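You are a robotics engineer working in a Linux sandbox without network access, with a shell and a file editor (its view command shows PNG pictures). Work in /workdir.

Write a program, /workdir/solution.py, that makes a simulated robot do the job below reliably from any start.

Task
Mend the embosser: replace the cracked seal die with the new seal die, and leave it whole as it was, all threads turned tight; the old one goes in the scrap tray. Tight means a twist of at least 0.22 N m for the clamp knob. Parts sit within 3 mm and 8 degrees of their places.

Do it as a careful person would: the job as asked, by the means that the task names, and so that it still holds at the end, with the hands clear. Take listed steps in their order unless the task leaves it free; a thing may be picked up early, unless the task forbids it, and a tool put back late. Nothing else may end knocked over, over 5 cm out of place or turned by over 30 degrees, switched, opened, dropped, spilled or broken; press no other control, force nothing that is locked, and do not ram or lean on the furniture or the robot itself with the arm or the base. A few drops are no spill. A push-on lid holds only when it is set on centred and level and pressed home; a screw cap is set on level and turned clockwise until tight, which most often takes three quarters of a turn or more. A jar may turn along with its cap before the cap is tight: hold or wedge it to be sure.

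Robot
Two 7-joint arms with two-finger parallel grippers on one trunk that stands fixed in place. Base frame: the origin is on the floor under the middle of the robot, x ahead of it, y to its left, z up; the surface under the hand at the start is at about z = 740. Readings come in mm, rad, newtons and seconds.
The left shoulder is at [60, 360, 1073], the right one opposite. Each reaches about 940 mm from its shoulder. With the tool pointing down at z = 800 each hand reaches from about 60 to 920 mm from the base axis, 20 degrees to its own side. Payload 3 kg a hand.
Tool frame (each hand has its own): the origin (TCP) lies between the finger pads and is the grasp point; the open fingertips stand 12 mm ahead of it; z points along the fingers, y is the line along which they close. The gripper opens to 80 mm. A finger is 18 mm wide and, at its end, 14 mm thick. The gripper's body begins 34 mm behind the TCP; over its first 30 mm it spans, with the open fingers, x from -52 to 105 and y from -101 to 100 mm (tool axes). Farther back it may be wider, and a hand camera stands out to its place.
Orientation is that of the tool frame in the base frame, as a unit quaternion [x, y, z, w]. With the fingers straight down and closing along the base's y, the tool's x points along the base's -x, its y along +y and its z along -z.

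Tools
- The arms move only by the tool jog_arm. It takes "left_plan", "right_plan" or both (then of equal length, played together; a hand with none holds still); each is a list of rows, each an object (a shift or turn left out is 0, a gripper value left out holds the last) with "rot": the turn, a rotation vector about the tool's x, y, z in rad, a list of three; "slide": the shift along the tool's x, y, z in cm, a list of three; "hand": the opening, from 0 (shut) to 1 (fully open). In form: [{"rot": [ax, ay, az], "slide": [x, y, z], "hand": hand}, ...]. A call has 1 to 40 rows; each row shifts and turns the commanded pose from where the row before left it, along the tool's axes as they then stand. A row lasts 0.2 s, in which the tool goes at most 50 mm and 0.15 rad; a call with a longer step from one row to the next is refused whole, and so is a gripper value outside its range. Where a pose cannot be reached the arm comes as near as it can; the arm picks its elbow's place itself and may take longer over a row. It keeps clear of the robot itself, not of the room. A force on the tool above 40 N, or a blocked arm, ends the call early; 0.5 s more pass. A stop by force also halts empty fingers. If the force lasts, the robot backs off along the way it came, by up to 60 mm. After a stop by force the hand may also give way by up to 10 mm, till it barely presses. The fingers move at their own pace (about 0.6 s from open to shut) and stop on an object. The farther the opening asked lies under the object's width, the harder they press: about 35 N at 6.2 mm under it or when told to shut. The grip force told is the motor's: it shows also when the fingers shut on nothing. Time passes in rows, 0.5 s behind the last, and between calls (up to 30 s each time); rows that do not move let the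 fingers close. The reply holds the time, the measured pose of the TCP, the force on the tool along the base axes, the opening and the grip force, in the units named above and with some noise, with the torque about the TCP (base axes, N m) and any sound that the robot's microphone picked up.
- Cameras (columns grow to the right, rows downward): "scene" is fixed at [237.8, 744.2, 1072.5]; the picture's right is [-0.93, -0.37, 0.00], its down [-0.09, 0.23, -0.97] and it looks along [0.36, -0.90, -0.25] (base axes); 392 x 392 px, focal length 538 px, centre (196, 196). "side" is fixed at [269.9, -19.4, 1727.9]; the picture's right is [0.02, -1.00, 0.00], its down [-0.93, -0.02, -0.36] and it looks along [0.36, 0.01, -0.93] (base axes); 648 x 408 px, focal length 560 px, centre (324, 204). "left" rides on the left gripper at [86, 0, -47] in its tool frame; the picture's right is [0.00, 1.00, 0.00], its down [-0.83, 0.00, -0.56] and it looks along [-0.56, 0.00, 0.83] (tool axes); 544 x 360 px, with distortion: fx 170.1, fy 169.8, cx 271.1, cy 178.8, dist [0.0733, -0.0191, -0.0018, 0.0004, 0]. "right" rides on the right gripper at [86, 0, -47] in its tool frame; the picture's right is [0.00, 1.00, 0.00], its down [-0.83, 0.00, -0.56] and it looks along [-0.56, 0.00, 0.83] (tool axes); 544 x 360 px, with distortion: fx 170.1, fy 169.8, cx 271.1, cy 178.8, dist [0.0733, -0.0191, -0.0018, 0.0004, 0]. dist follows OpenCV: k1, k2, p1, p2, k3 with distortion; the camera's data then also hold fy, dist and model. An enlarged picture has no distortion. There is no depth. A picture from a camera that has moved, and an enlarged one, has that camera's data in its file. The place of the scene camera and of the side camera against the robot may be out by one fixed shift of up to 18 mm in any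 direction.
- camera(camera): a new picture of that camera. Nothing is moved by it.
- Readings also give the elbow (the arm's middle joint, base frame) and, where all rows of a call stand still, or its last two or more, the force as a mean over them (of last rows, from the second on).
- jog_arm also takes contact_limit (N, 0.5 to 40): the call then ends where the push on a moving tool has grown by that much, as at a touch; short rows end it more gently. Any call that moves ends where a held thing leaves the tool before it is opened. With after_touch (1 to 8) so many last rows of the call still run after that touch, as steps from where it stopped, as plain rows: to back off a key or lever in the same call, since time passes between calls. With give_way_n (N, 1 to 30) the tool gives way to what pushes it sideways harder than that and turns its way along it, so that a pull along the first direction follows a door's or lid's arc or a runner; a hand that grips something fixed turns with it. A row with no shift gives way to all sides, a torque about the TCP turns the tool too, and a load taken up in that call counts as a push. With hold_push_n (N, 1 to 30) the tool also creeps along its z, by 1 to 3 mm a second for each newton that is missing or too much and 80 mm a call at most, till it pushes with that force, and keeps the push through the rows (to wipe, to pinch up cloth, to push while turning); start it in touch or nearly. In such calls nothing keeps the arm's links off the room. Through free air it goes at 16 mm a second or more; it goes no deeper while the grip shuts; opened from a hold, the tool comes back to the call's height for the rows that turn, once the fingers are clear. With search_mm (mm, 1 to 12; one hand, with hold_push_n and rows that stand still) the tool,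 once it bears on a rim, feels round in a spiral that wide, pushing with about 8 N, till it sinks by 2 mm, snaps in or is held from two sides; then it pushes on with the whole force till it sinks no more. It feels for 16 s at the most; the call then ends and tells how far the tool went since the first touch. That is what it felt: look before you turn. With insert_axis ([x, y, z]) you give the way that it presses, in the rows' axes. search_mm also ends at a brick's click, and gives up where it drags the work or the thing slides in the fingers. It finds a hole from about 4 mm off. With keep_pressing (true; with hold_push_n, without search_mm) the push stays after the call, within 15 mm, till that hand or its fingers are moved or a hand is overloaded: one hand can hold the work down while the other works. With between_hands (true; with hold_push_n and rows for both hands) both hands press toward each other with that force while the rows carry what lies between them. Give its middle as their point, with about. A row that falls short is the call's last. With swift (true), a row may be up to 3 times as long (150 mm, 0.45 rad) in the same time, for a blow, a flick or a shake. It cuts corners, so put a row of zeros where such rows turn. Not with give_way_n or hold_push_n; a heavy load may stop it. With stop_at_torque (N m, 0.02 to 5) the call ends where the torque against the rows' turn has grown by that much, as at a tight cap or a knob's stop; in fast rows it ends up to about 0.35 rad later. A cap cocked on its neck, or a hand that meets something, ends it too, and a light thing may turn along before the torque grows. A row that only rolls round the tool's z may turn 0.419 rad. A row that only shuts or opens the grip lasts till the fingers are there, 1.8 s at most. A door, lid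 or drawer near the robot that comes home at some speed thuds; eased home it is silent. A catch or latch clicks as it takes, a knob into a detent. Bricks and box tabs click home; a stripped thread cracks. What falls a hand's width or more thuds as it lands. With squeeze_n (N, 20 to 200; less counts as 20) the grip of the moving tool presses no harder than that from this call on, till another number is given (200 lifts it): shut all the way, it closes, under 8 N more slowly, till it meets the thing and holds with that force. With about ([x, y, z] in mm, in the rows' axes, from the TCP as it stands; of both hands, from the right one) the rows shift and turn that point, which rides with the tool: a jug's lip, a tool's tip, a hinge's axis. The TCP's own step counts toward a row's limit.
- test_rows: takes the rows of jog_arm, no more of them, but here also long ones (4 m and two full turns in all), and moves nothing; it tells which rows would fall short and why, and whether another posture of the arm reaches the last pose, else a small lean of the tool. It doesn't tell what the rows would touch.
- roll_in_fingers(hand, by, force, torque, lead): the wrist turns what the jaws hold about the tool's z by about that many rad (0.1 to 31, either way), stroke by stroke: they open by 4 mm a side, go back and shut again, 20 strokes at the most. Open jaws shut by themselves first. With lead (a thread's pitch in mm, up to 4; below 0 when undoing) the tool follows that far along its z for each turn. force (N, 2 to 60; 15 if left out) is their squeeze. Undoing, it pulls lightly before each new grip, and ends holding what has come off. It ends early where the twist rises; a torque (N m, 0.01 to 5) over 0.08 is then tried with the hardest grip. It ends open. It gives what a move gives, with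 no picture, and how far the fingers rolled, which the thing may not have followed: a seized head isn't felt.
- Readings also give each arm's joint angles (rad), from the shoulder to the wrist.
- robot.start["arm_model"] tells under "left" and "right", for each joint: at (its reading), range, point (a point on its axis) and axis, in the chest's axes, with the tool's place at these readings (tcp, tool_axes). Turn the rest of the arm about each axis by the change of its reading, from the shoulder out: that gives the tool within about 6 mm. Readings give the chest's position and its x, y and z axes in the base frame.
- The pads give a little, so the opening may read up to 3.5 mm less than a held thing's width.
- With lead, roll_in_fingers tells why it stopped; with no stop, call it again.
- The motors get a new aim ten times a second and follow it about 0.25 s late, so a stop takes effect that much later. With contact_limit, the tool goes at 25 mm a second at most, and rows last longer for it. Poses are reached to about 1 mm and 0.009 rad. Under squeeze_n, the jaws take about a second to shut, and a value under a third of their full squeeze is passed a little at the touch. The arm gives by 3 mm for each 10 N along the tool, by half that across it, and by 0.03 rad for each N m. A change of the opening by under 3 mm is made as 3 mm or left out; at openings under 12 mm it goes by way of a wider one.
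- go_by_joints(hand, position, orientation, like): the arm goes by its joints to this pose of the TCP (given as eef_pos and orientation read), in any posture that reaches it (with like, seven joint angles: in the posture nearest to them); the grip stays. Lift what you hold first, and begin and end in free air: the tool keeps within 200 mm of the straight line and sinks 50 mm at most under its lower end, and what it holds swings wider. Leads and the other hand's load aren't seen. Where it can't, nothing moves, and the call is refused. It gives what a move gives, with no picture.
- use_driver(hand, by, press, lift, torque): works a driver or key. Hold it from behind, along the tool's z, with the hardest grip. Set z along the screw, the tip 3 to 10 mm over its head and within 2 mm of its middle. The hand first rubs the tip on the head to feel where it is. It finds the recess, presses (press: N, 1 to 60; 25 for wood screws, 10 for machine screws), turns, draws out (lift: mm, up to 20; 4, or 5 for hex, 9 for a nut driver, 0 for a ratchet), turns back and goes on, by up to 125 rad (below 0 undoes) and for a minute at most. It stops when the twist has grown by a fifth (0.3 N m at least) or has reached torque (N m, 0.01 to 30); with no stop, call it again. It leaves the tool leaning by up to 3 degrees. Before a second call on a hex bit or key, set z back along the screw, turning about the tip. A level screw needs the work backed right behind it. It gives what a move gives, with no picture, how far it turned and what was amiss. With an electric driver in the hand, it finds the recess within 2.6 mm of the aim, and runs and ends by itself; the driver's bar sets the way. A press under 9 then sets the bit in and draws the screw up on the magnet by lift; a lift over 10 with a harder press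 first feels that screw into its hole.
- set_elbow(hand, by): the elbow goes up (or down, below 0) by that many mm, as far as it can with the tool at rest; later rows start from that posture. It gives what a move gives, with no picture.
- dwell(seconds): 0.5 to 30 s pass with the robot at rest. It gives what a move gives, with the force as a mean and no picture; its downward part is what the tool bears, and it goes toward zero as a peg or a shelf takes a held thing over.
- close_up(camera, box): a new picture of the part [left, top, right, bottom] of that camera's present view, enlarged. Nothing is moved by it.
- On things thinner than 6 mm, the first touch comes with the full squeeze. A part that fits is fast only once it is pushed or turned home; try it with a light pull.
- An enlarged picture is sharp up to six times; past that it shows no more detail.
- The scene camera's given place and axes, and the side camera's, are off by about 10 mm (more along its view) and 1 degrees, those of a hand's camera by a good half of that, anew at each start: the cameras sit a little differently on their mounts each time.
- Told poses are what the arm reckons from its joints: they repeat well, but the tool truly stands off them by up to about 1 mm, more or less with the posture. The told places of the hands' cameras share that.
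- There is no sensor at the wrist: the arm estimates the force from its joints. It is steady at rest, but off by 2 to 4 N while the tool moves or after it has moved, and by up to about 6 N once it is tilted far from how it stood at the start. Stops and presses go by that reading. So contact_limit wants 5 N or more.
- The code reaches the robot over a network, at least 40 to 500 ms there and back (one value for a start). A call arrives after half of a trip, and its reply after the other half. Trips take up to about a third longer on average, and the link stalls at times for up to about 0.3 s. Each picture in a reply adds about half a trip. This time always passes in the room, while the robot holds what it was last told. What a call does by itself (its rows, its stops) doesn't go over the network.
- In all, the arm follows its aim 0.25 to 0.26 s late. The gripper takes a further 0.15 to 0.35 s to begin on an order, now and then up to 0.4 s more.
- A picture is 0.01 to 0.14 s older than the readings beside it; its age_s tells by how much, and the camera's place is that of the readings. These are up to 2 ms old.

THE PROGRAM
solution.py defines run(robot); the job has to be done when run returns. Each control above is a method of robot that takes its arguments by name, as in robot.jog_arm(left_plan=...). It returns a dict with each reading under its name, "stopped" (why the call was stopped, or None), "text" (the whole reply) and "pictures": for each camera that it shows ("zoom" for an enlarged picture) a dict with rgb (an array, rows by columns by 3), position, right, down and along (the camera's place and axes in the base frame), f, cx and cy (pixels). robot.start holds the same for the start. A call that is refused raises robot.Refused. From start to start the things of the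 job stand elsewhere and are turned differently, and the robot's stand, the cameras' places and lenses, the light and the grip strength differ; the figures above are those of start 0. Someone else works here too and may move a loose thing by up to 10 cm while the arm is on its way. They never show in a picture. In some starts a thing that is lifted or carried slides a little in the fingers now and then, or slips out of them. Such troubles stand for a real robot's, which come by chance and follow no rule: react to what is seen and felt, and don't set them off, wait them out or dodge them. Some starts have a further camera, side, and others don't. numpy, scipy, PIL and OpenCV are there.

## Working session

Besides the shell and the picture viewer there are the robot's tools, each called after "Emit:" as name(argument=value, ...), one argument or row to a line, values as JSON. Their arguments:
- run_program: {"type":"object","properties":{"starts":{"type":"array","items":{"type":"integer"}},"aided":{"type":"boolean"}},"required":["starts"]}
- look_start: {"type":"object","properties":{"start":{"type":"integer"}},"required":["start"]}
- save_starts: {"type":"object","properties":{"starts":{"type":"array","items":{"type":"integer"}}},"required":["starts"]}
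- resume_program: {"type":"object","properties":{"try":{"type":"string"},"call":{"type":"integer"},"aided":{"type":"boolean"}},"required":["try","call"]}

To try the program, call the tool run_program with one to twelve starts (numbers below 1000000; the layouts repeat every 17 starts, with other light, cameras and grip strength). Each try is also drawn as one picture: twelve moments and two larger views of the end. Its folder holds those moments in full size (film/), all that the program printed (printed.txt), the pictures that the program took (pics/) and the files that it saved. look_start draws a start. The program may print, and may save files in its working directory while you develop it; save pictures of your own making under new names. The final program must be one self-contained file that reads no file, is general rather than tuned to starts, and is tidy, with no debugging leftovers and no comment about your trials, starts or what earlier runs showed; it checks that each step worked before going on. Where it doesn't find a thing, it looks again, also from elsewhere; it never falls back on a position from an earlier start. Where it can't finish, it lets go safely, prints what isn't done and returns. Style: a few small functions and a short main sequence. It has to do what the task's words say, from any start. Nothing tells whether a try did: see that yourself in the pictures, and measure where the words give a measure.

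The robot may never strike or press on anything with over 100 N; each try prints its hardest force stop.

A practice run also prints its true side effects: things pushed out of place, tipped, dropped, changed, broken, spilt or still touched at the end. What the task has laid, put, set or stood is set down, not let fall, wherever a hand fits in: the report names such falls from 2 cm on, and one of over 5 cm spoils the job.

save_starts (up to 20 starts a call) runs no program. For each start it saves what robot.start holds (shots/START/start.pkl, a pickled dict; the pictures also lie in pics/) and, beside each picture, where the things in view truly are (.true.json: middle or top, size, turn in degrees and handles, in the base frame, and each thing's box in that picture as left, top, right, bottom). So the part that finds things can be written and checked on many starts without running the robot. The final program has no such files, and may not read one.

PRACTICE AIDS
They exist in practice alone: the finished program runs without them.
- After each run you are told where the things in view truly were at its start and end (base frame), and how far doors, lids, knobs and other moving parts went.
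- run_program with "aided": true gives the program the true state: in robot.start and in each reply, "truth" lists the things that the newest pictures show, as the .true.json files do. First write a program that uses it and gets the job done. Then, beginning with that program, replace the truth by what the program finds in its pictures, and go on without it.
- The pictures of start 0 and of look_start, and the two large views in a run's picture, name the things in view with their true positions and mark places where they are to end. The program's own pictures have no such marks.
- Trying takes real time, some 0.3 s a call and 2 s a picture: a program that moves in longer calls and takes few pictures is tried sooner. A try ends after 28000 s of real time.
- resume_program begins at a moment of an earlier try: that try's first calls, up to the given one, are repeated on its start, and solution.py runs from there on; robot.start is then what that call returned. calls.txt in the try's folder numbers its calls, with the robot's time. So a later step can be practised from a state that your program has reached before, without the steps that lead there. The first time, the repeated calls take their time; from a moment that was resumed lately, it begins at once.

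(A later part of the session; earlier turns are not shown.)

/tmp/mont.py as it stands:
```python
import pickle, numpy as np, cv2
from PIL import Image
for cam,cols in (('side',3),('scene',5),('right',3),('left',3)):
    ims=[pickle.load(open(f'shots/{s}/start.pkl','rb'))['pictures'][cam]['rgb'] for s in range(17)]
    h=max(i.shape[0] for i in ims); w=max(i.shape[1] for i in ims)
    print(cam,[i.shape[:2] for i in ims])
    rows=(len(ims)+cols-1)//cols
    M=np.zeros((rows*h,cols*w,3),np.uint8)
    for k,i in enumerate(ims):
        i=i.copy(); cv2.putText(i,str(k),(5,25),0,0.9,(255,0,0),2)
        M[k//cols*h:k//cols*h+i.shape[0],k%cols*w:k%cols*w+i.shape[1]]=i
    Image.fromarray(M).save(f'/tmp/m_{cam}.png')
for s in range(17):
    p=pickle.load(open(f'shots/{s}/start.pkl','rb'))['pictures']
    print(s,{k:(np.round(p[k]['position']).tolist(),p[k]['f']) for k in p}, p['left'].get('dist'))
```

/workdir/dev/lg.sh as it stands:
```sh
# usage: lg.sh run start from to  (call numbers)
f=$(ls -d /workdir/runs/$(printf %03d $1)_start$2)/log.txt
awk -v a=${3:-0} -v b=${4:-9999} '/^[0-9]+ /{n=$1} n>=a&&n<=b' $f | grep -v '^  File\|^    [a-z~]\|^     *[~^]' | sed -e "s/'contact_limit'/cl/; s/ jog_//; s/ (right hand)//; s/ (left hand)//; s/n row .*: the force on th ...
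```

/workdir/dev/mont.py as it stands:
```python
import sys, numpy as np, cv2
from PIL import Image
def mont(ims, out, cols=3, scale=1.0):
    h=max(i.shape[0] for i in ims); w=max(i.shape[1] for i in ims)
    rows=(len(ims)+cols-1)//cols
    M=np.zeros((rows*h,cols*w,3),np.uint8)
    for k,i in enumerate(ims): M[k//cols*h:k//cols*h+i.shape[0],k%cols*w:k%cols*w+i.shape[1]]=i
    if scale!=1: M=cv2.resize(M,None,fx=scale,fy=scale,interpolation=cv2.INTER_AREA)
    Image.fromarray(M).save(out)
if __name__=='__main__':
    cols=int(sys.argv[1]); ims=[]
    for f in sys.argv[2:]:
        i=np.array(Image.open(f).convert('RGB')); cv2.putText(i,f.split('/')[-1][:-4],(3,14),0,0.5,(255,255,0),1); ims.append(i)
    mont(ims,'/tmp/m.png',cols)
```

```bash
cd /workdir; cat > dev/ev.sh <<'E'
# events only: ev.sh run start from to width
bash /workdir/dev/lg.sh $1 $2 ${3:-0} ${4:-9999} 400 | awk '/^[0-9]+ /{n=$1} !/^[0-9]+ (t[0-9]|close_up|camera)/ || /TOUCH|OOR|force|left the|sank/ {print n": "$0}' | sed 's/ypr //; s/ F \[[^]]*\] Mz [-0-9.]*//; s/ q [-0-9. ]*/ /' | cut -c1-${5:-210}
E
bash dev/lg.sh 24 0 20 90 230
```

```text
20 t219 r 1 [669.6 -50.6 860.7] yaw -115 F [3.3 2.2 -2.7] Mz -0.04 op 35.2 34.6 q -0.2 0.8 0.8 -3.4 
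21 t221 r 4 [669.7 -50.5 880.3] yaw -115 F [0.5 1.0 -1.7] Mz -0.06 op 35.2 34.9 q -0.2 0.8 0.8 -3.4 
 route knob table -> table right grip w35 grasp yaw 180 lean 0 goal [500. 80. 740.] yaw 0 lean 0 0.1s
22 t222 r 4 [595.8 5.7 880.8] yaw -143 F [2.3 -0.4 -0.1] Mz 0.02 op 35.2 35.2 q -0.1 0.7 0.8 -2.8 
23 t224 r 3 [596.0 7.3 828.8] yaw -144 F [2.0 1.1 -1.2] Mz -0.22 op 35.2 35.3 q -0.0 0.8 0.7 -2.8 
24 t225 r 1 [595.9 7.1 828.8] yaw -144 F [1.8 1.0 -1.1] Mz -0.23 op 49.1 0.1 q -0.0 0.8 0.7 -2.8 
!!!!! TEST DROP knob [596. 7. 810.] lean 0
25 t226 r 1 [596.6 6.4 853.9] yaw -144 F [2.4 2.9 -2.2] Mz -0.1 op 49.1 0.0 q -0.0 0.7 0.7 -2.8 
>>> Trying again: test drop of the knob
26 t226 r 1 [596.2 6.7 853.5] yaw -144 F [2.3 2.9 -2.1] Mz -0.1 op 49.1 0.0 q -0.0 0.7 0.7 -2.8 
27 t228 r 3 [596.1 6.2 899.9] yaw -144 F [0.8 1.5 -1.6] Mz 0.03 op 49.1 0.0 q -0.1 0.7 0.8 -2.8 
28 t229 r 2 [574.4 -8.0 955.2] yaw -144 F [1.4 1.7 -1.6] Mz 0.1 op 49.1 0.1 q -0.2 0.5 0.9 -2.9 
29 camera right < locate pick
 spot knob 0 [0.53] 2.3s
30 t233 r 4 [574.9 -7.8 1020.7] yaw -144 F [2.5 0.1 -1.9] Mz 0.12 op 49.1 0.0 q -0.2 0.4 0.9 -2.9 
31 t239 r 29 [600.5 -99.3 1031.1] yaw 0 F [1.0 1.8 -0.9] Mz 0.07 op 49.1 0.0 q 0.1 0.3 0.4 0.5 
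32 camera right < search locate
 spot knob 40 [0.86] knob at [699.1 82.6 757.3] ypr [150. -90. 0.] MID [710.4 75.1 757.3] lean 90 TRUE [715.0 81.0 752.0] yaw -24.0 tilt 180 (n32) 4.3s
33 t246 r 7 [676.1 73.2 872.8] yaw 0 F [-0.4 -1.1 0.8] Mz 0.05 op 49.1 0.0 q 0.4 0.9 0.3 0.7 
34 camera right < locate pick
 spot knob 40 [0.89] knob at [713.6 91.7 757.3] ypr [ 75. -90. 0.] MID [709.7 79.8 757.3] lean 90 TRUE [715.0 81.0 752.0] yaw -24.0 tilt 180 (n34) 3.1s
35 t251 r 5 [681.8 102.2 858.3] yaw -36 F [2.0 0.7 -1.6] Mz -0.05 op 49.1 0.1 q 0.5 1.0 0.2 1.3 
36 close_up right < examine g
37 t255 r 16 [707.6 46.6 896.8] yaw 87 F [1.9 1.5 -2.7] Mz -0.07 op 49.1 0.1 q 0.2 1.0 0.5 -0.7 
38 close_up right < examine g
39 t259 r 15 [685.3 70.4 896.4] yaw -158 F [3.3 0.4 0.4] Mz 0.0 op 49.1 0.1 q 0.1 1.1 0.8 -2.6 
40 close_up right < examine g
 examine True [0.85 0.85 0.85 0.85 0.85 0.85 0.85 0.85 'of 40'] knob at [715.3 80.4 762.3] ypr [ 88.8 -1.4 179.4] MID [715.5 80.7 750.6] lean 178 TRUE [715.0 81.0 752.0] yaw -24.0 tilt 180 (n40) 3.4s
 route knob table -> table left grip w35 grasp yaw -0 lean 150 goal [452. 110. 762.] yaw 0 lean 105 1.3s
41 t265 r 4 [685.8 70.7 969.5] yaw -159 F [2.6 1.8 -1.1] Mz 0.01 op 49.1 0.0 q 0.1 1.0 0.9 -2.6 
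42 t271 r 26 [560.2 -500.6 980.7] yaw -0 F [3.3 1.1 -1.6] Mz -0.01 op 49.1 0.0 q -0.7 0.0 0.4 -0.3 
43 t275 l 13 [660.1 -2.3 899.9] yaw 58 F [1.1 0.2 0.7] Mz -0.07 op 80.1 0.1 q 0.5 0.7 0.0 1.6 
44 camera left < calibrate g
45 close_up left < calibrate g
46 t278 l 8 [625.2 -49.9 900.6] yaw -0 F [0.8 -0.9 0.2] Mz 0.11 op 80.1 0.1 q 0.5 0.7 0.2 0.7 
47 close_up left < calibrate g
48 t281 l 11 [634.3 -75.0 899.9] yaw -81 F [-0.6 0.1 0.2] Mz 0.04 op 80.1 0.0 q 0.3 0.8 0.4 -0.6 
49 close_up left < calibrate g
50 t284 l 11 [663.5 -42.1 899.6] yaw -166 F [-0.4 -0.5 1.0] Mz 0.02 op 80.1 0.0 q 0.1 0.9 0.7 -2.0 
51 close_up left < calibrate g
 spot new die 0 [0.09 0.1 0.08 0.74 0] 0.0s
 spot tray 24 [0.82] tray at [624.7 233.3 740. ] ypr [0. 0. 0.] ERR [-0.3 3.3 0. ] 0.0 0.2s
 calibrate left [] base at [629.9 -50.3 740. ] ypr [-0. -0. 0.] ERR [-0.1 -0.3 -0. ] -0.0 [-7.1 0.3 -6. ] [ 0.15 -0.11 0.3 ] 1.3s
52 t287 l 3 [689.5 74.4 902.1] yaw -166 F [1.2 -0.2 1.6] Mz 0.1 op 80.1 0.0 q -0.1 0.8 0.7 -2.2 
53 camera left < locate pick
 spot knob 40 [0.9] knob at [727. 90.3 757.3] ypr [ 45. -90. 0.] MID [717.1 80.4 757.3] lean 90 TRUE [715.0 81.0 752.0] yaw -24.0 tilt 180 (n53) 3.9s
54 t292 l 4 [750.5 73.8 857.0] yaw 166 F [0.9 1.3 0.3] Mz 0.11 op 80.1 0.0 q -0.1 1.0 0.7 -2.7 
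55 close_up left < examine g
56 t297 l 16 [707.8 114.2 857.9] yaw -72 F [0.9 -1.3 -0.6] Mz -0.03 op 80.1 0.1 q 0.0 0.7 0.4 -0.7 
57 close_up left < examine g
58 t301 l 16 [696.4 56.8 897.5] yaw 50 F [1.1 -0.3 -0.1] Mz 0.0 op 80.1 0.1 q 0.4 0.7 0.0 1.3 
59 close_up left < examine g
 examine True [0.84 0.84 0.84 0.84 0.84 0.84 0.84 0.84 'of 40'] knob at [715.5 80.6 763.1] ypr [ -1. -0.2 180. ] MID [715.6 80.6 751.5] lean 180 TRUE [715.0 81.0 752.0] yaw -24.0 tilt 180 (n59) 3.3s
 route knob table -> table left grip w35 grasp yaw 180 lean 158 goal [440. 68. 762.] yaw 90 lean 105 1.2s
60 t307 l 1 [696.3 55.9 897.8] yaw 50 F [1.0 -0.2 -0.6] Mz -0.07 op 46.0 0.0 q 0.4 0.7 0.0 1.3 
61 t309 l 10 [697.1 80.8 819.7] yaw -1 F [0.3 0.1 -0.9] Mz 0.16 op 46.0 0.0 q 0.5 0.7 -0.1 0.8 
62 t310 l 1 [697.5 80.8 792.3] yaw -1 F [0.1 0.7 -1.0] Mz 0.06 op 46.0 0.2 q 0.5 0.8 -0.1 0.8 
63 close_up left < measure g
 measure True [0.85] knob at [716.1 80.8 763.1] ypr [ -0.8 -0.2 180. ] MID [716.2 80.7 751.5] lean 180 TRUE [715.0 81.0 752.0] yaw -24.0 tilt 180 (n63) 0.1s
64 t311 l 1 [702.4 80.8 780.1] yaw -1 F [1.1 -1.3 -0.5] Mz 0.1 op 46.0 0.1 q 0.5 0.8 -0.1 0.9 
65 t314 l 8 {cl: 7} [710.9 80.9 758.4] yaw -1 F [-0.4 -0.8 -1.5] Mz 0.21 op 46.0 0.1 q 0.5 0.9 -0.1 0.8 
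66 t315 l 1 [710.8 80.8 758.3] yaw -1 F [-0.4 -0.8 -1.5] Mz 0.2 op 34.5 35.6 q 0.5 0.9 -0.1 0.8 
67 t316 l 4 [710.3 80.6 778.8] yaw -1 F [-0.6 -0.8 -1.1] Mz 0.02 op 34.5 35.0 q 0.5 0.8 -0.1 0.8 
 route knob table -> table left grip w35 grasp yaw 180 lean 158 goal [440. 68. 762.] yaw 90 lean 105 0.2s
68 t318 l 3 [710.2 81.2 839.3] yaw -1 F [-0.2 -1.6 -1.4] Mz 0.12 op 34.5 35.0 q 0.4 0.7 -0.0 0.8 
69 t323 l 21 [440.4 74.4 839.6] yaw -90 F [-0.1 0.4 -2.4] Mz -0.05 op 34.5 35.0 q 0.5 0.6 0.4 -0.3 
70 t324 l 3 [440.2 74.0 786.3] yaw -90 F [0.5 1.2 -1.7] Mz 0.25 op 34.5 34.5 q 0.5 0.7 0.4 -0.2 
71 close_up left < inspect_load inspect_load
 load [0.86 0.94 0.86] EXPECT knob at [440.3 68. 782.4] ypr [ -89.3 74.9 -179.3] MID [440.3 79.8 778.5] lean 105 TRUE [440.0 79.0 780.0] yaw -149.0 tilt 105 (n71) 
 FIT knob at [440.1 67.9 779.4] ypr [ -89.9 74.9 -179.2] MID [440.3 79.8 775.5] lean 105 TRUE [440.0 79.0 780.0] yaw -149.0 tilt 105 (n71)
72 t325 l 2 [439.7 74.1 775.4] yaw -90 F [1.3 0.6 -1.4] Mz 0.19 op 34.5 34.6 q 0.5 0.8 0.4 -0.2 
73 t326 l 3 {cl: 6} [440.0 74.3 768.5] yaw -89 F [1.5 0.5 -0.1] Mz 0.19 op 34.5 34.7 q 0.5 0.8 0.4 -0.2 
74 t328 l 1 [440.0 74.4 768.5] yaw -89 F [1.2 0.4 -0.3] Mz 0.16 op 46.4 0.1 q 0.5 0.8 0.4 -0.2 
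75 t329 l 5 [440.1 74.2 828.6] yaw -89 F [-0.2 0.5 0.3] Mz -0.05 op 46.4 0.0 q 0.5 0.6 0.4 -0.3 
76 t332 l 7 [440.0 53.4 877.1] yaw -89 F [0.9 2.0 -0.8] Mz 0.01 op 46.4 0.1 q 0.0 0.2 0.6 -0.7 
77 camera left < locate pick
 spot knob 40 [0.92] knob at [439.9 40.4 763.3] ypr [180. 0. 180.] MID [439.9 40.4 751.6] lean 180 TRUE [439.0 45.0 752.0] yaw 114.0 tilt 0 (n77) 2.1s
78 t335 l 4 [454.0 18.6 862.2] yaw -59 F [1.3 -1.3 0.0] Mz 0.02 op 46.4 0.1 q 0.2 0.3 0.5 -0.1 
79 camera left < locate pick
 spot knob 40 [0.96] knob at [441.3 41.6 763.3] ypr [-150. 0. -180.] MID [441.4 41.6 751.6] lean 180 TRUE [439.0 45.0 752.0] yaw 114.0 tilt 0 (n79) 2.5s
80 t341 l 12 [411.2 24.3 852.2] yaw 30 F [0.1 -1.3 1.0] Mz -0.01 op 46.4 0.0 q 0.5 0.2 0.3 1.4 
81 close_up left < examine g
82 t345 l 16 [443.3 76.2 852.2] yaw -93 F [0.8 -1.0 0.6] Mz 0.06 op 46.4 0.1 q -0.0 0.3 0.6 -0.8 
83 close_up left < examine g
84 t349 l 15 [472.0 26.6 891.0] yaw 154 F [-0.5 0.9 0.4] Mz -0.04 op 46.4 0.1 q -0.3 0.4 1.0 -2.6 
85 close_up left < examine g
 examine True [0.91 0.91 0.91 0.91 0.91 0.91 0.91 0.91 'of 40'] knob at [439.4 44.5 770.6] ypr [-178.7 0.4 -179. ] MID [439.5 44.2 758.9] lean 179 TRUE [439.0 45.0 752.0] yaw 114.0 tilt 0 (n85) 3.4s
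 route knob table -> table left grip w35 grasp yaw 180 lean 158 goal [440. 68. 762.] yaw 90 lean 105 2.5s
86 set_ t357 l {'by': 300} [472.0 26.7 891.2] yaw 154 F [-1.0 0.8 0.8] Mz 0.05 op 46.4 0.1 q 0.1 0.3 0.6 -2.7 ['left OOR: row 1']
 route knob table -> table left grip w35 grasp yaw 180 lean 158 goal [440. 68. 762.] yaw 90 lean 105 1.2s
87 t359 l 1 [471.9 26.7 891.0] yaw 154 F [-1.0 0.8 0.8] Mz 0.07 op 46.4 0.1 q 0.1 0.3 0.6 -2.7 
88 t361 l 7 [457.6 44.6 810.1] yaw -179 F [-0.4 -0.8 2.1] Mz 0.04 op 46.4 0.0 q 0.1 0.5 0.5 -2.5 
89 t362 l 1 [457.3 46.6 799.6] yaw -179 F [-0.2 -0.7 2.0] Mz 0.1 op 46.4 0.1 q 0.1 0.6 0.5 -2.5 
90 close_up left < measure g
 measure True [0.53] knob at [439.2 44.8 770.6] ypr [-177.2 0.4 -179. ] MID [439.5 44.5 758.9] lean 179 TRUE [439.0 45.0 752.0] yaw 114.0 tilt 0 (n90) 0.1s
```

```bash
cd /workdir; bash dev/ev.sh 24 0 90 135; echo; bash dev/ev.sh 24 3 20 230; python3 dev/ld.py 24_0 29 36 38 71 79 81 83 85 90
```

```text
90:  measure True [0.53] knob at [439.2 44.8 770.6] [-177.2 0.4 -179. ] MID [439.5 44.5 758.9] lean 179 TRUE [439.0 45.0 752.0] yaw 114.0 tilt 0 (n90) 0.1s
94:  route knob table -> table left grip w35 grasp yaw -180 lean 157 goal [440. 68. 762.] yaw 90 lean 105 0.1s
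98:  load [0.45 0.45 0.42] EXPECT knob at [439.8 68.1 782.8] [ -89.6 75.1 -179.5] MID [439.8 80. 778.9] lean 105 TRUE [439.0 86.0 778.0] yaw -173.0 tilt 75 (n98) 
98:  FIT knob at [439.2 67.8 782.4] [ -89.2 75.1 -179.5] MID [439.1 79.6 778.5] lean 105 TRUE [439.0 86.0 778.0] yaw -173.0 tilt 75 (n98)
104:  spot knob 40 [0.84] knob at [426.8 79.6 757.3] [150. -90. 0.] MID [438.1 72.1 757.3] lean 90 TRUE [439.0 80.0 758.0] yaw -180.0 tilt 90 (n104) 1.7s
110:  examine True [0.92 0.92 0.92 0.92 0.92 0.92 0.59 0.59 'of 40'] knob at [438.8 91.3 757.4] [159.7 -89.6 -69.1] MID [439. 79.7 757.4] lean 90 TRUE [439.0 80.0 758.0] yaw -180.0 tilt 90 (n110) 3.4s
110:  route knob table -> table right grip w35 grasp yaw -0 lean 68 goal [440. 84. 743.] yaw 90 lean 15 0.4s
114:  spot knob 40 [0.85] knob at [437.8 91.6 757.3] [ 90. -90. 0.] MID [437.8 80. 757.3] lean 90 TRUE [439.0 80.0 758.0] yaw -180.0 tilt 90 (n114) 2.3s
120:  examine True [0.9 0.9 0.9 0.9 0.9 0.9 0.9 0.9 'of 40'] knob at [438.7 91.5 756.1] [ 169.6 89.1 -100.7] MID [438.7 79.8 756.1] lean 90 TRUE [439.0 80.0 758.0] yaw -180.0 tilt 90 (n120) 3.3s
120:  route knob table -> table right grip w35 grasp yaw 180 lean 60 goal [436. 110. 743.] yaw 0 lean 15 0.3s
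124:  measure True [0.79] knob at [438.3 93.1 756.1] [ 171.3 89.1 -100.7] MID [438.8 81.4 756.1] lean 90 TRUE [439.0 80.0 758.0] yaw -180.0 tilt 90 (n124) 0.1s
128:  route knob table -> table right grip w35 grasp yaw -180 lean 60 goal [436. 80. 743.] yaw 0 lean 15 0.1s
132:  load [0.99 0.99 0.99] EXPECT knob at [435.5 80.5 762.4] [ 0.2 14.9 0. ] MID [439.4 80.5 774.3] lean 15 TRUE [438.0 81.0 775.0] yaw -67.0 tilt 15 (n132) 
132:  FIT knob at [434.9 80.5 764. ] [ 1.3 14.9 0.1] MID [438.8 80.6 775.9] lean 15 TRUE [438.0 81.0 775.0] yaw -67.0 tilt 15 (n132)
134: 134 t448 r 3 {cl: 6} [438.1 80.1 759.0] yaw 179 op 35.2 34.9 TOUCH 

21:  route knob table -> table right grip w35 grasp yaw 0 lean 0 goal [ 560. -130. 740.] yaw -0 lean 0 0.1s
26: !!!!! TEST DROP knob [659. -59. 844.] lean 19
27: >>> Trying again: test drop of the knob
31:  spot knob 40 [0.8] knob at [603.5 -25.3 757.3] [-150. -90. 0.] MID [614.8 -17.8 757.3] lean 90 TRUE [537.0 -268.0 761.0] yaw -70.0 tilt 137 (n26) 2.8s
33:  spot knob 40 [0.75] knob at [598.5 -11.1 757.3] [-165. -90. 0.] MID [610.4 -7.2 757.3] lean 90 TRUE [537.0 -268.0 761.0] yaw -70.0 tilt 137 (n26) 6.0s
39:  examine False [0.48 0.48 0.44 0.44 0.42 0.42 0.31 0.31 'of 40'] knob at [598.5 -11.1 757.3] [-165. -90. 0.] MID [610.4 -7.2 757.3] lean 90 TRUE [537.0 -268.0 761.0] yaw -70.0 tilt 137 (n26) 2.8s
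41:  spot knob 0 [0] 0.7s
44:  spot knob 40 [0.88] knob at [ 513.2 -265.2 757.3] [-135. -90. 0.] MID [ 523.1 -255.2 757.3] lean 90 TRUE [537.0 -268.0 761.0] yaw -70.0 tilt 137 (n26) 2.9s
46:  spot knob 40 [0.9] knob at [ 507.7 -263.9 757.3] [-165. -90. 0.] MID [ 519.6 -260. 757.3] lean 90 TRUE [537.0 -268.0 761.0] yaw -70.0 tilt 137 (n26) 1.4s
52:  examine True [0.89 0.89 0.89 0.89 0.89 0.89 0.89 0.89 'of 40'] knob at [ 523.2 -259.7 762.5] [-3.740e+01 -1.000e-01 1.795e+02] MID [ 523.2 -259.9 750.9] lean 180 TRUE [537.0 -268.0 761.0] yaw -70.0 tilt 13
52:  route knob table -> table right grip w35 grasp yaw -0 lean 150 goal [ 542. -220. 762.] yaw -0 lean 105 2.0s
52:  route knob table -> table right grip w35 grasp yaw -0 lean 150 goal [ 542. -220. 762.] yaw -0 lean 105 1.3s
56:  measure True [0.81] knob at [ 522.2 -259.3 762.5] [-3.780e+01 -1.000e-01 1.795e+02] MID [ 522.2 -259.5 750.9] lean 180 TRUE [537.0 -268.0 761.0] yaw -70.0 tilt 137 (n26) 0.1s
60:  route knob table -> table right grip w35 grasp yaw 0 lean 150 goal [ 542. -220. 762.] yaw -0 lean 105 0.2s
61: 61 t281 r 2 [526.7 -263.1 810.6] yaw 142 op 0.0 22.6 stopped in row 2: the held thing left the tool 
61: >>> Trying again: the knob slipped out of the fingers
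65:  spot knob 40 [0.88] knob at [ 576.7 -284.6 757.3] [-15. -90. 0.] MID [ 564.9 -280.7 757.3] lean 90 TRUE [566.0 -281.0 758.0] yaw -110.0 tilt 90 (n65) 1.4s
67:  spot knob 40 [0.84] knob at [ 576.5 -281.5 757.3] [ 0. -90. 0.] MID [ 564.8 -281.5 757.3] lean 90 TRUE [566.0 -281.0 758.0] yaw -110.0 tilt 90 (n67) 1.3s
73:  examine True [0.88 0.88 0.88 0.88 0.87 0.87 0.86 0.86 'of 40'] knob at [ 576.6 -285.2 756.9] [ -3.8 89. -162.8] MID [ 564.9 -279.8 756.7] lean 91 TRUE [566.0 -281.0 758.0] yaw -110.0 tilt 90 (n73) 3.7s
73:  route knob table -> table right grip w35 grasp yaw 180 lean 68 goal [ 557. -247. 743.] yaw -45 lean 15 0.5s
73:  route knob table -> table right grip w35 grasp yaw 180 lean 68 goal [ 557. -247. 743.] yaw -45 lean 15 0.4s
77:  measure True [0.71] knob at [ 577.7 -285.4 756.9] [ -2.9 89. -162.8] MID [ 566. -280.2 756.7] lean 91 TRUE [566.0 -281.0 758.0] yaw -110.0 tilt 90 (n77) 0.1s
81:  route knob table -> table right grip w35 grasp yaw -180 lean 68 goal [ 557. -247. 743.] yaw -45 lean 15 0.2s
85:  load [0.73 0.0 0.0] EXPECT knob at [ 557.3 -247. 762.9] [-45.1 14.9 0.3] MID [ 560. -249.8 774.7] lean 15 TRUE [569.0 -258.0 774.0] yaw -22.0 tilt 14 (n85) 
85:  FIT knob at [ 567.4 -255.9 761.6] [-45.3 14.9 0.2] MID [ 570.1 -258.7 773.5] lean 15 TRUE [569.0 -258.0 774.0] yaw -22.0 tilt 14 (n85)
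91:  spot knob 40 [0.87] knob at [ 554.1 -244.6 763.3] [180. 0. 180.] MID [ 554.1 -244.6 751.6] lean 180 TRUE [556.0 -246.0 752.0] yaw -23.0 tilt 0 (n91) 1.5s
97:  examine True [0.95 0.95 0.95 0.95 0.95 0.95 0.95 0.95 'of 40'] knob at [ 555.9 -247.2 739.9] [44. 1.2 -1.1] ERR [-0.1 -1.2 -0.1] -0.5 3.5s
97:  route knob table -> table right grip w35 grasp yaw -45 lean 0 goal [ 530. -130. 740.] yaw 90 lean 0 0.2s
99:  spot knob 5 [0.92] knob at [ 556.4 -247.4 740. ] [144. 0. 0.] ERR [ 0.4 -1.4 -0. ] 9.5 0.0s
100:  measure True [0.91 0.9 0.9] knob at [ 556. -246.6 740. ] [134.3 0. -0. ] ERR [ 0. -0.6 0. ] -0.2 0.1s
100:  route knob table -> table right grip w35 grasp yaw -45 lean 0 goal [ 530. -100. 740.] yaw 90 lean 0 0.1s
104:  measure True [0.99] knob at [ 555.6 -246.6 740. ] [134.5 -0. -0. ] ERR [-0.4 -0.6 0. ] 0.0 0.1s
108:  route knob table -> table right grip w35 grasp yaw -45 lean 0 goal [ 560. -160. 740.] yaw 90 lean 0 0.1s
112:  load [1.0 1.0 1.0] EXPECT knob at [ 559.4 -160. 760.2] [89.6 -0. -0.1] ERR [-0.6 -0. 0.2] 0.1 
112:  FIT knob at [ 560. -160.4 760.2] [89.6 0.1 -0.2] ERR [ 0. -0.4 0.2] 0.1
117:  measure True [1.0] knob at [ 560.2 -159.8 740. ] [89.9 -0. -0. ] ERR [0.2 0.2 0. ] -0.6 0.1s
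117:  route head table -> table right grip w28 grasp yaw 180 lean 0 goal [471. 20. 740.] yaw -0 lean 0 0.2s
117:  route head table -> table right grip w28 grasp yaw 180 lean 0 goal [471. 20. 740.] yaw -0 lean 0 0.1s
124:  route head table -> table right grip w28 grasp yaw 180 lean 1 goal [471. 20. 740.] yaw -0 lean 0 0.1s
129: !!!!! TEST DROP head [550. 14. 873.] lean 50
130: >>> Trying again: test drop of the head
133:  spot head 10 [0.86] head at [389.1 -74.6 759.7] [30. 0. 90.] MID [ 399.9 -107.6 759.8] lean 90 TRUE [400.0 -97.0 760.0] yaw 131.0 tilt 93 (n133) 6.0s
135:  spot head 39 [0.86] head at [388.6 -73.6 759.7] [30. 0. 90.] MID [ 399.4 -106.6 759.8] lean 90 TRUE [400.0 -97.0 760.0] yaw 131.0 tilt 93 (n135) 3.3s
141:  examine True [0.75 0.74 0.74 0.74 0.74 0.36 0.33 0.32 'of 39'] head at [388.1 -75.2 760.3] [29. 0.6 93. ] MID [ 398.8 -108.3 760. ] lean 93 TRUE [400.0 -97.0 760.0] yaw 131.0 tilt 93 (n141) 5.1s
141:  route head table -> table left grip w36 grasp yaw -90 lean 53 goal [439. -9. 740.] yaw -45 lean 0 0.2s
152:  spot new die 0 [0.11 0.1 0.11 0.84 0.5] 0.1s
152:  spot tray 24 [0.78] tray at [675.1 285.5 740. ] [0. 0. 0.] ERR [0.1 5.5 0. ] 0.0 0.1s
152:  calibrate left [] base at [ 6.803e+02 -7.000e-01 7.400e+02] [ 0.1 0. -0. ] ERR [ 0.3 -0.7 0. ] 0.1 [ -0.4 0.9 -13.9] [0.02 0.29 0.21] 1.1s
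154:  spot head 39 [0.84] head at [388.3 -78.9 759.7] [30. 0. 90.] MID [ 399.2 -111.9 759.8] lean 90 TRUE [400.0 -97.0 760.0] yaw 131.0 tilt 93 (n154) 2.1s
160:  examine True [0.74 0.74 0.74 0.74 0.73 0.34 0.32 0.25 'of 39'] head at [388. -75.8 761. ] [29.2 0.5 93.1] MID [ 398.8 -108.9 760.5] lean 93 TRUE [400.0 -97.0 760.0] yaw 131.0 tilt 93 (n160) 5.3s
160:  route head table -> table left grip w36 grasp yaw -90 lean 53 goal [439. -9. 740.] yaw -45 lean 0 0.2s
163: 163 t476 l 1 [406.7 -191.9 809.8] yaw -60 op 46.9 0.0 ['left OOR: row 1 (row 1: the arm is stretched; short by 5.0 mm and 0.017 rad)']
164:  measure True [0.7] head at [387.8 -75.1 761. ] [29.2 0.5 93.1] MID [ 398.6 -108.2 760.5] lean 93 TRUE [400.0 -97.0 760.0] yaw 131.0 tilt 93 (n164) 0.1s
168:  route head table -> table left grip w36 grasp yaw -90 lean 52 goal [439. -9. 740.] yaw -45 lean 0 0.1s
172:  load [0.13 0.17 0.1] EXPECT head at [439.4 -8.2 760.1] [-44.6 0. -0.1] MID [440.7 -9.3 800.6] lean 0 TRUE [408.0 -20.0 781.0] yaw -146.0 tilt 27 (n172) 
172:  FIT head at [438.6 -3.8 755.3] [-41.3 -0.2 0.1] MID [439.7 -4.9 795.5] lean 0 TRUE [408.0 -20.0 781.0] yaw -146.0 tilt 27 (n172)
178:  spot head 39 [0.89] head at [426.7 -25.6 759.9] [-45. 0. -90.] MID [442.7 1.2 759.8] lean 90 TRUE [444.0 -4.0 760.0] yaw 32.0 tilt 93 (n178) 2.2s
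184:  examine True [0.76 0.75 0.75 0.75 0.36 0.29 0.28 0.27 'of 39'] head at [425.9 -22.1 760.9] [-46.4 0.4 -93.2] MID [442.4 3.8 760.2] lean 93 TRUE [444.0 -4.0 760.0] yaw 32.0 tilt 93 (n184) 4.8s
184:  route head table -> table right grip w36 grasp yaw 90 lean 53 goal [439. 19. 740.] yaw 45 lean 0 0.5s
187: 187 set_ t524 r {'by': 300} [559.3 -500.1 979.7] yaw 0 op 42.0 0.1 ['right OOR: row 1']
189:  spot head 8 [0.89] head at [426.6 -22.2 759.9] [-45. 0. -90.] MID [442.5 4.7 759.8] lean 90 TRUE [444.0 -4.0 760.0] yaw 32.0 tilt 93 (n189) 4.0s
195:  examine True [0.78 0.78 0.78 0.19 0.14 0.14 0.2 0.16] head at [426. -21.7 760.6] [-46.7 0.5 -93.3] MID [442.6 4.1 759.9] lean 93 TRUE [444.0 -4.0 760.0] yaw 32.0 tilt 93 (n195) 1.3s
195:  route head table -> table right grip w36 grasp yaw 90 lean 53 goal [439. -11. 740.] yaw 45 lean 0 0.3s
199:  measure True [0.75] head at [425. -22.7 760.6] [-46.6 0.5 -93.3] MID [441.6 3.1 759.9] lean 93 TRUE [444.0 -4.0 760.0] yaw 32.0 tilt 93 (n199) 0.1s
203:  route head table -> table right grip w36 grasp yaw 90 lean 53 goal [439. -11. 740.] yaw 45 lean 0 0.1s
207:  load [0.08 0.07 0.08] EXPECT head at [438.8 -11.4 759.5] [44.9 0.2 0.3] MID [440. -10.1 799.9] lean 0 TRUE [392.0 1.0 784.0] yaw -32.0 tilt 39 (n207) 
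207:  FIT head at [436.9 -9.6 761.3] [45.2 0. -0.1] MID [438. -8.2 801.7] lean 0 TRUE [392.0 1.0 784.0] yaw -32.0 tilt 39 (n207)
213:  spot head 37 [0.74] head at [388.2 13.2 759.7] [60. 0. 90.] MID [408.4 -5.4 759.8] lean 90 TRUE [412.0 -1.0 760.0] yaw 159.0 tilt 93 (n213) 1.8s
219:  examine True [0.73 0.73 0.73 0.73 0.31 0.27 0.25 0.25 'of 37'] head at [390.9 12.3 760.7] [57. 0.9 92.9] MID [410.8 -8. 760.5] lean 93 TRUE [412.0 -1.0 760.0] yaw 159.0 tilt 93 (n219) 5.4s
219:  route head table -> table left grip w36 grasp yaw -90 lean 45 goal [440. 19. 740.] yaw -90 lean 0 0.5s
223:  spot head 30 [0.91] head at [390.8 11.3 759.7] [60. 0. 90.] MID [411.1 -7.3 759.8] lean 90 TRUE [412.0 -1.0 760.0] yaw 159.0 tilt 93 (n223) 2.2s
229:  examine True [0.78 0.77 0.77 0.77 0.77 0.34 0.29 0.29 'of 30'] head at [391. 11.5 761. ] [57.4 0.7 93.1] MID [411. -8.5 760.6] lean 93 TRUE [412.0 -1.0 760.0] yaw 159.0 tilt 93 (n229) 4.2s
229:  route head table -> table left grip w36 grasp yaw -90 lean 45 goal [439. 21. 740.] yaw -45 lean 0 0.3s
```

View /tmp/m.png

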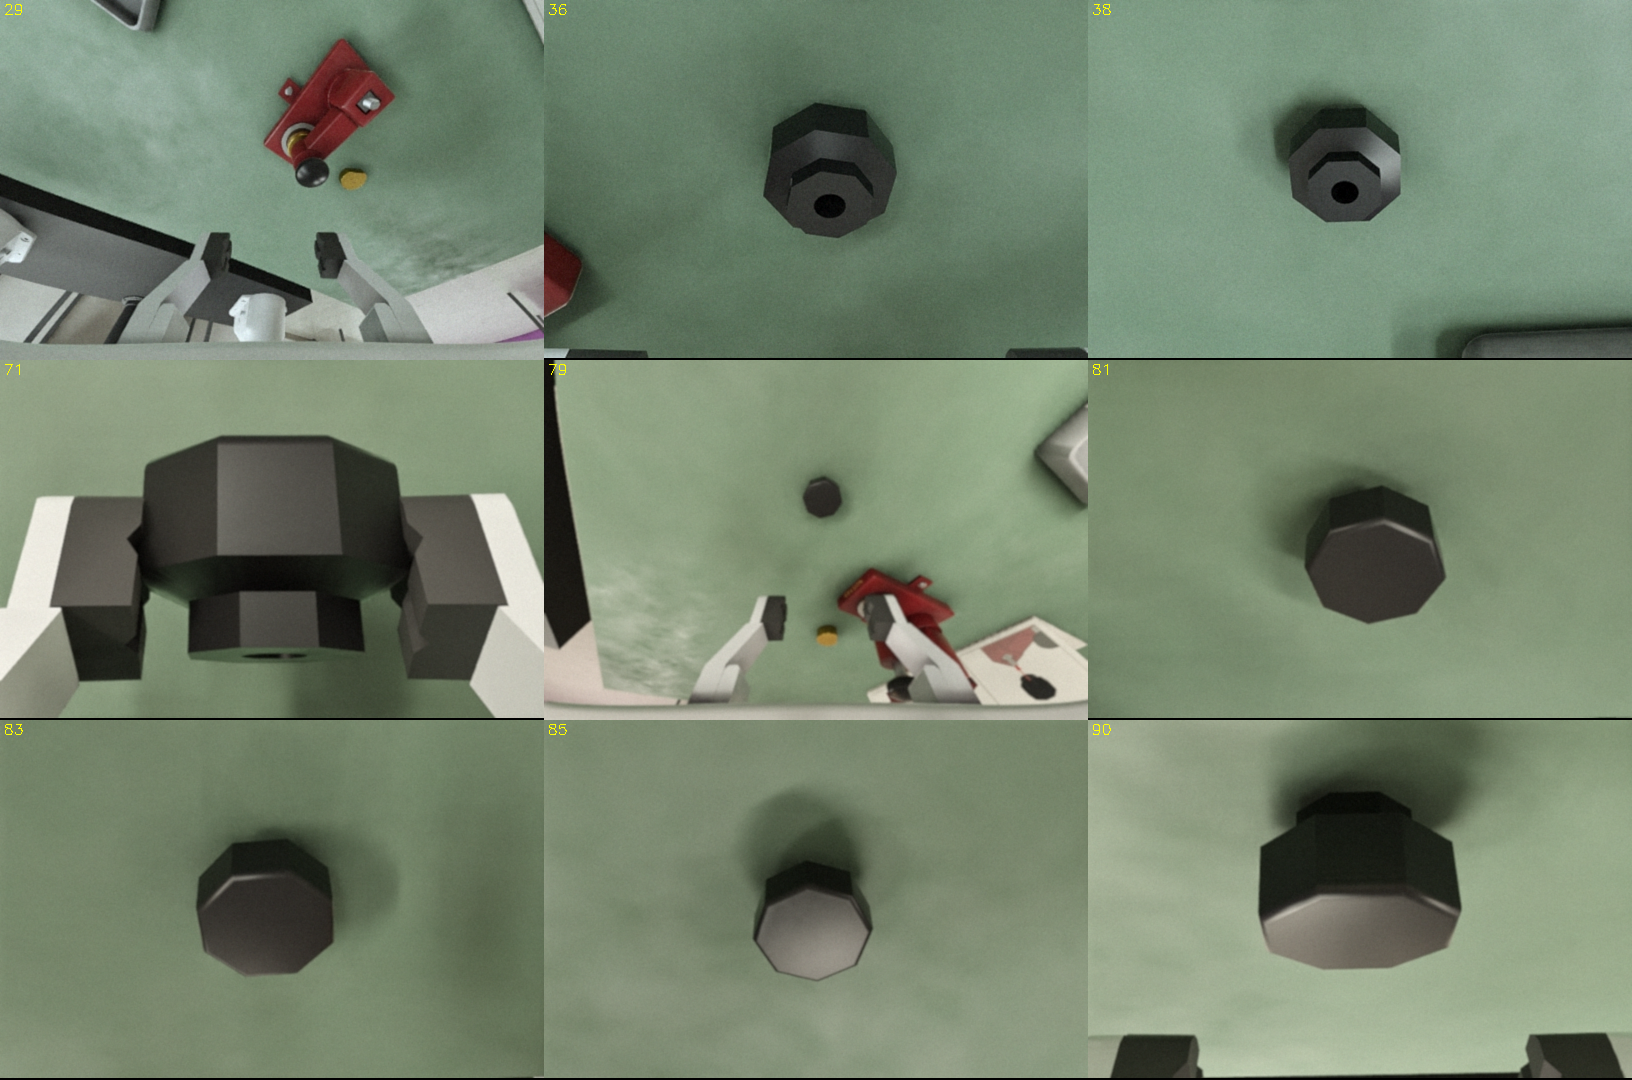

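```bash
cd /workdir; bash dev/lg.sh 24 0 134 160 200 | sed 's/ F \[[^]]*\] Mz [-0-9.]*//'; bash dev/ev.sh 24 3 230 300 190; python3 dev/ld.py 24_3 31 33 85 137 172 207
```

```text
134 t448 r 3 {cl: 6} [438.1 80.1 759.0] yaw 179 op 35.2 34.9 q 0.4 0.7 0.6 -0.7 TOUCH 
135 t449 r 1 [437.1 79.6 759.3] yaw 179 op 46.2 0.1 q 0.4 0.7 0.6 -0.7 
136 t451 r 5 [436.9 80.1 819.6] yaw 179 op 46.2 0.1 q 0.4 0.6 0.6 -0.8 
137 t452 r 6 [414.7 79.9 908.9] yaw 179 op 46.2 0.0 q -0.1 0.6 1.1 -1.8 
138 camera right < locate pick
 spot knob 40 [0.87] knob at [434.9 80.3 763.3] ypr [180. 0. 180.] MID [434.9 80.3 751.6] lean 180 TRUE [437.0 80.0 752.0] yaw -68.0 tilt 0 (n138) 1.6s
139 t456 r 6 [460.4 103.0 852.6] yaw -139 op 46.2 0.0 q -0.0 0.8 1.0 -2.5 
140 close_up right < examine g
141 t460 r 16 [440.2 46.8 851.0] yaw 99 op 46.2 0.1 q 0.1 0.5 0.7 -0.5 
142 close_up right < examine g
143 t464 r 16 [404.3 94.5 850.7] yaw -24 op 46.2 0.1 q 0.6 0.4 0.3 1.5 
144 close_up right < examine g
 examine True [0.87 0.87 0.87 0.87 0.87 0.87 0.87 0.87 'of 40'] knob at [436.9 79.9 769.3] ypr [-1.000e-01 3.000e-01 -1.783e+02] MID [436.9 80.3 757.5] lean 178 TRUE [437.0 80.0 752.0] yaw -68.0 tilt 
 route knob table -> table right grip w35 grasp yaw 180 lean 150 goal [440. 92. 762.] yaw -90 lean 105 2.0s
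 route knob table -> table right grip w35 grasp yaw 180 lean 150 goal [452. 110. 762.] yaw -180 lean 105 1.4s
145 t472 r 1 [404.2 94.4 850.5] yaw -24 op 46.2 0.0 q 0.6 0.4 0.3 1.5 
146 t475 r 7 [412.6 78.7 810.2] yaw -0 op 46.2 0.1 q 1.2 0.5 -0.3 2.1 
147 t476 r 1 [414.6 79.1 795.3] yaw -0 op 46.2 0.0 q 1.3 0.6 -0.4 2.1 
148 close_up right < measure g
 measure False [0.39] knob at [436.9 79.9 769.3] ypr [-1.000e-01 3.000e-01 -1.783e+02] MID [436.9 80.3 757.5] lean 178 TRUE [437.0 80.0 752.0] yaw -68.0 tilt 0 (n148) 0.1s
>>> Trying again: the knob has been moved
149 t477 r 1 [413.6 79.0 795.3] yaw -0 op 46.2 0.1 q 1.3 0.5 -0.4 2.1 
150 t478 r 6 [413.0 78.4 899.7] yaw -0 op 46.2 0.0 q 1.2 0.3 -0.3 1.8 
 route knob table -> table right grip w35 grasp yaw 180 lean 158 goal [440. 62. 762.] yaw -90 lean 105 2.2s
 route knob table -> table right grip w35 grasp yaw 180 lean 150 goal [428. 80. 762.] yaw 0 lean 105 1.3s
151 t483 r 1 [413.1 78.6 899.8] yaw -0 op 46.2 0.1 q 1.2 0.3 -0.3 1.8 
152 t484 r 3 [413.8 79.3 795.8] yaw -0 op 46.2 0.2 q 1.3 0.6 -0.4 2.1 
153 close_up right < measure g
 measure False [0.36] knob at [436.9 79.9 769.3] ypr [-1.000e-01 3.000e-01 -1.783e+02] MID [436.9 80.3 757.5] lean 178 TRUE [437.0 80.0 752.0] yaw -68.0 tilt 0 (n153) 0.1s
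>>> Trying again: the knob has been moved
154 t485 r 1 [413.6 79.4 795.9] yaw -0 op 46.2 0.1 q 1.3 0.6 -0.4 2.1 
155 t487 r 6 [412.7 79.5 900.0] yaw -0 op 46.2 0.0 q 1.3 0.3 -0.4 1.8 
 route knob table -> table right grip w35 grasp yaw 180 lean 150 goal [440. 92. 762.] yaw -90 lean 105 2.0s
 route knob table -> table right grip w35 grasp yaw 180 lean 150 goal [428. 80. 762.] yaw 0 lean 105 1.4s
156 t491 r 1 [412.8 79.5 900.0] yaw -0 op 46.2 0.0 q 1.3 0.3 -0.4 1.8 
157 t493 r 3 [413.0 78.6 795.3] yaw -0 op 46.2 0.1 q 1.4 0.6 -0.5 2.0 
158 close_up right < measure g
 measure False [0.38] knob at [436.9 79.9 769.3] ypr [-1.000e-01 3.000e-01 -1.783e+02] MID [436.9 80.3 757.5] lean 178 TRUE [437.0 80.0 752.0] yaw -68.0 tilt 0 (n158) 0.1s
>>> Trying again: the knob has been moved
159 t494 r 1 [413.1 78.5 795.7] yaw -0 op 46.2 0.1 q 1.4 0.6 -0.5 2.0 
160 t496 r 6 [412.5 79.0 899.4] yaw -0 op 46.2 0.1 q 1.3 0.3 -0.4 1.8 
 route knob table -> table right grip w35 grasp yaw 180 lean 150 goal [458. 80. 762.] yaw 0 lean 105 2.3s
 route knob table -> table right grip w35 grasp yaw 180 lean 150 goal [450. 60. 762.] yaw -135 lean 105 1.3s
233:  measure True [0.7] head at [390.8 12.3 761. ] [57.4 0.7 93.1] MID [410.8 -7.7 760.6] lean 93 TRUE [412.0 -1.0 760.0] yaw 159.0 tilt 93 (n233) 0.1s
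237:  route head table -> table left grip w36 grasp yaw -90 lean 45 goal [439. -9. 740.] yaw -45 lean 0 0.1s
238: >>> Trying again: the head slipped out of the fingers
242:  spot head 0 [0.52] 3.4s
245:  spot head 35 [0.82] head at [680.2 -16.3 759.9] [-15. 0. -90.] MID [685.2 21.3 759.8] lean 90 TRUE [398.0 92.0 760.0] yaw 101.0 tilt 93 (n245) 9.9s
247:  spot head 40 [0.8] head at [675.6 -17.6 759.9] [-30. 0. -90.] MID [686.5 15.4 759.8] lean 90 TRUE [398.0 92.0 760.0] yaw 101.0 tilt 93 (n247) 9.1s
253:  examine False [0.26 0.24 0.22 0.21 0.21 0.21 0.2 0.19 'of 40'] head at [675.6 -17.6 759.9] [-30. 0. -90.] MID [686.5 15.4 759.8] lean 90 TRUE [398.0 92.0 760.0] yaw 101.0 tilt 93 (n253
255:  spot head 39 [0.84] head at [694.2 -20.6 759.9] [-15. 0. -90.] MID [699.2 17. 759.8] lean 90 TRUE [398.0 92.0 760.0] yaw 101.0 tilt 93 (n255) 17.2s
261:  examine False [0.41 0.26 0.23 0.22 0.22 0.22 0.22 0.21 'of 39'] head at [694.2 -20.6 759.9] [-15. 0. -90.] MID [699.2 17. 759.8] lean 90 TRUE [398.0 92.0 760.0] yaw 101.0 tilt 93 (n261
263:  spot head 40 [0.81] head at [716.5 -20.1 759.7] [-135. 0. 90.] MID [700.5 6.7 759.8] lean 90 TRUE [398.0 92.0 760.0] yaw 101.0 tilt 93 (n263) 15.3s
269:  examine False [0.25 0.23 0.21 0.21 0.2 0.19 0.19 0.19 'of 40'] head at [716.5 -20.1 759.7] [-135. 0. 90.] MID [700.5 6.7 759.8] lean 90 TRUE [398.0 92.0 760.0] yaw 101.0 tilt 93 (n269)
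269: >>> Trying again: the head could not be measured
272:  spot head 39 [0.82] head at [713.5 25.3 759.7] [-30. 0. 90.] MID [694.9 5. 759.8] lean 90 TRUE [398.0 92.0 760.0] yaw 101.0 tilt 93 (n272) 15.0s
278:  examine False [0.36 0.26 0.25 0.24 0.21 0.21 0.2 0.2 'of 39'] head at [713.5 25.3 759.7] [-30. 0. 90.] MID [694.9 5. 759.8] lean 90 TRUE [398.0 92.0 760.0] yaw 101.0 tilt 93 (n278) 4.1
280:  spot head 40 [0.81] head at [719.4 25.6 759.7] [-60. 0. 90.] MID [686.4 14.8 759.8] lean 90 TRUE [398.0 92.0 760.0] yaw 101.0 tilt 93 (n280) 11.6s
286:  examine False [0.21 0.2 0.2 0.2 0.2 0.2 0.2 0.18 'of 40'] head at [719.4 25.6 759.7] [-60. 0. 90.] MID [686.4 14.8 759.8] lean 90 TRUE [398.0 92.0 760.0] yaw 101.0 tilt 93 (n286) 4.3s
288:  spot head 31 [0.82] head at [690. 19.2 759.7] [-0. 0. 90.] MID [688.9 -21.3 759.8] lean 90 TRUE [398.0 92.0 760.0] yaw 101.0 tilt 93 (n288) 12.5s
294:  examine False [0.34 0.28 0.25 0.23 0.23 0.22 0.22 0.22 'of 31'] head at [690. 19.2 759.7] [-0. 0. 90.] MID [688.9 -21.3 759.8] lean 90 TRUE [398.0 92.0 760.0] yaw 101.0 tilt 93 (n294) 
296:  spot head 40 [0.79] head at [678.2 16.3 759.7] [15. 0. 90.] MID [683.2 -21.3 759.8] lean 90 TRUE [398.0 92.0 760.0] yaw 101.0 tilt 93 (n296) 10.3s
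```

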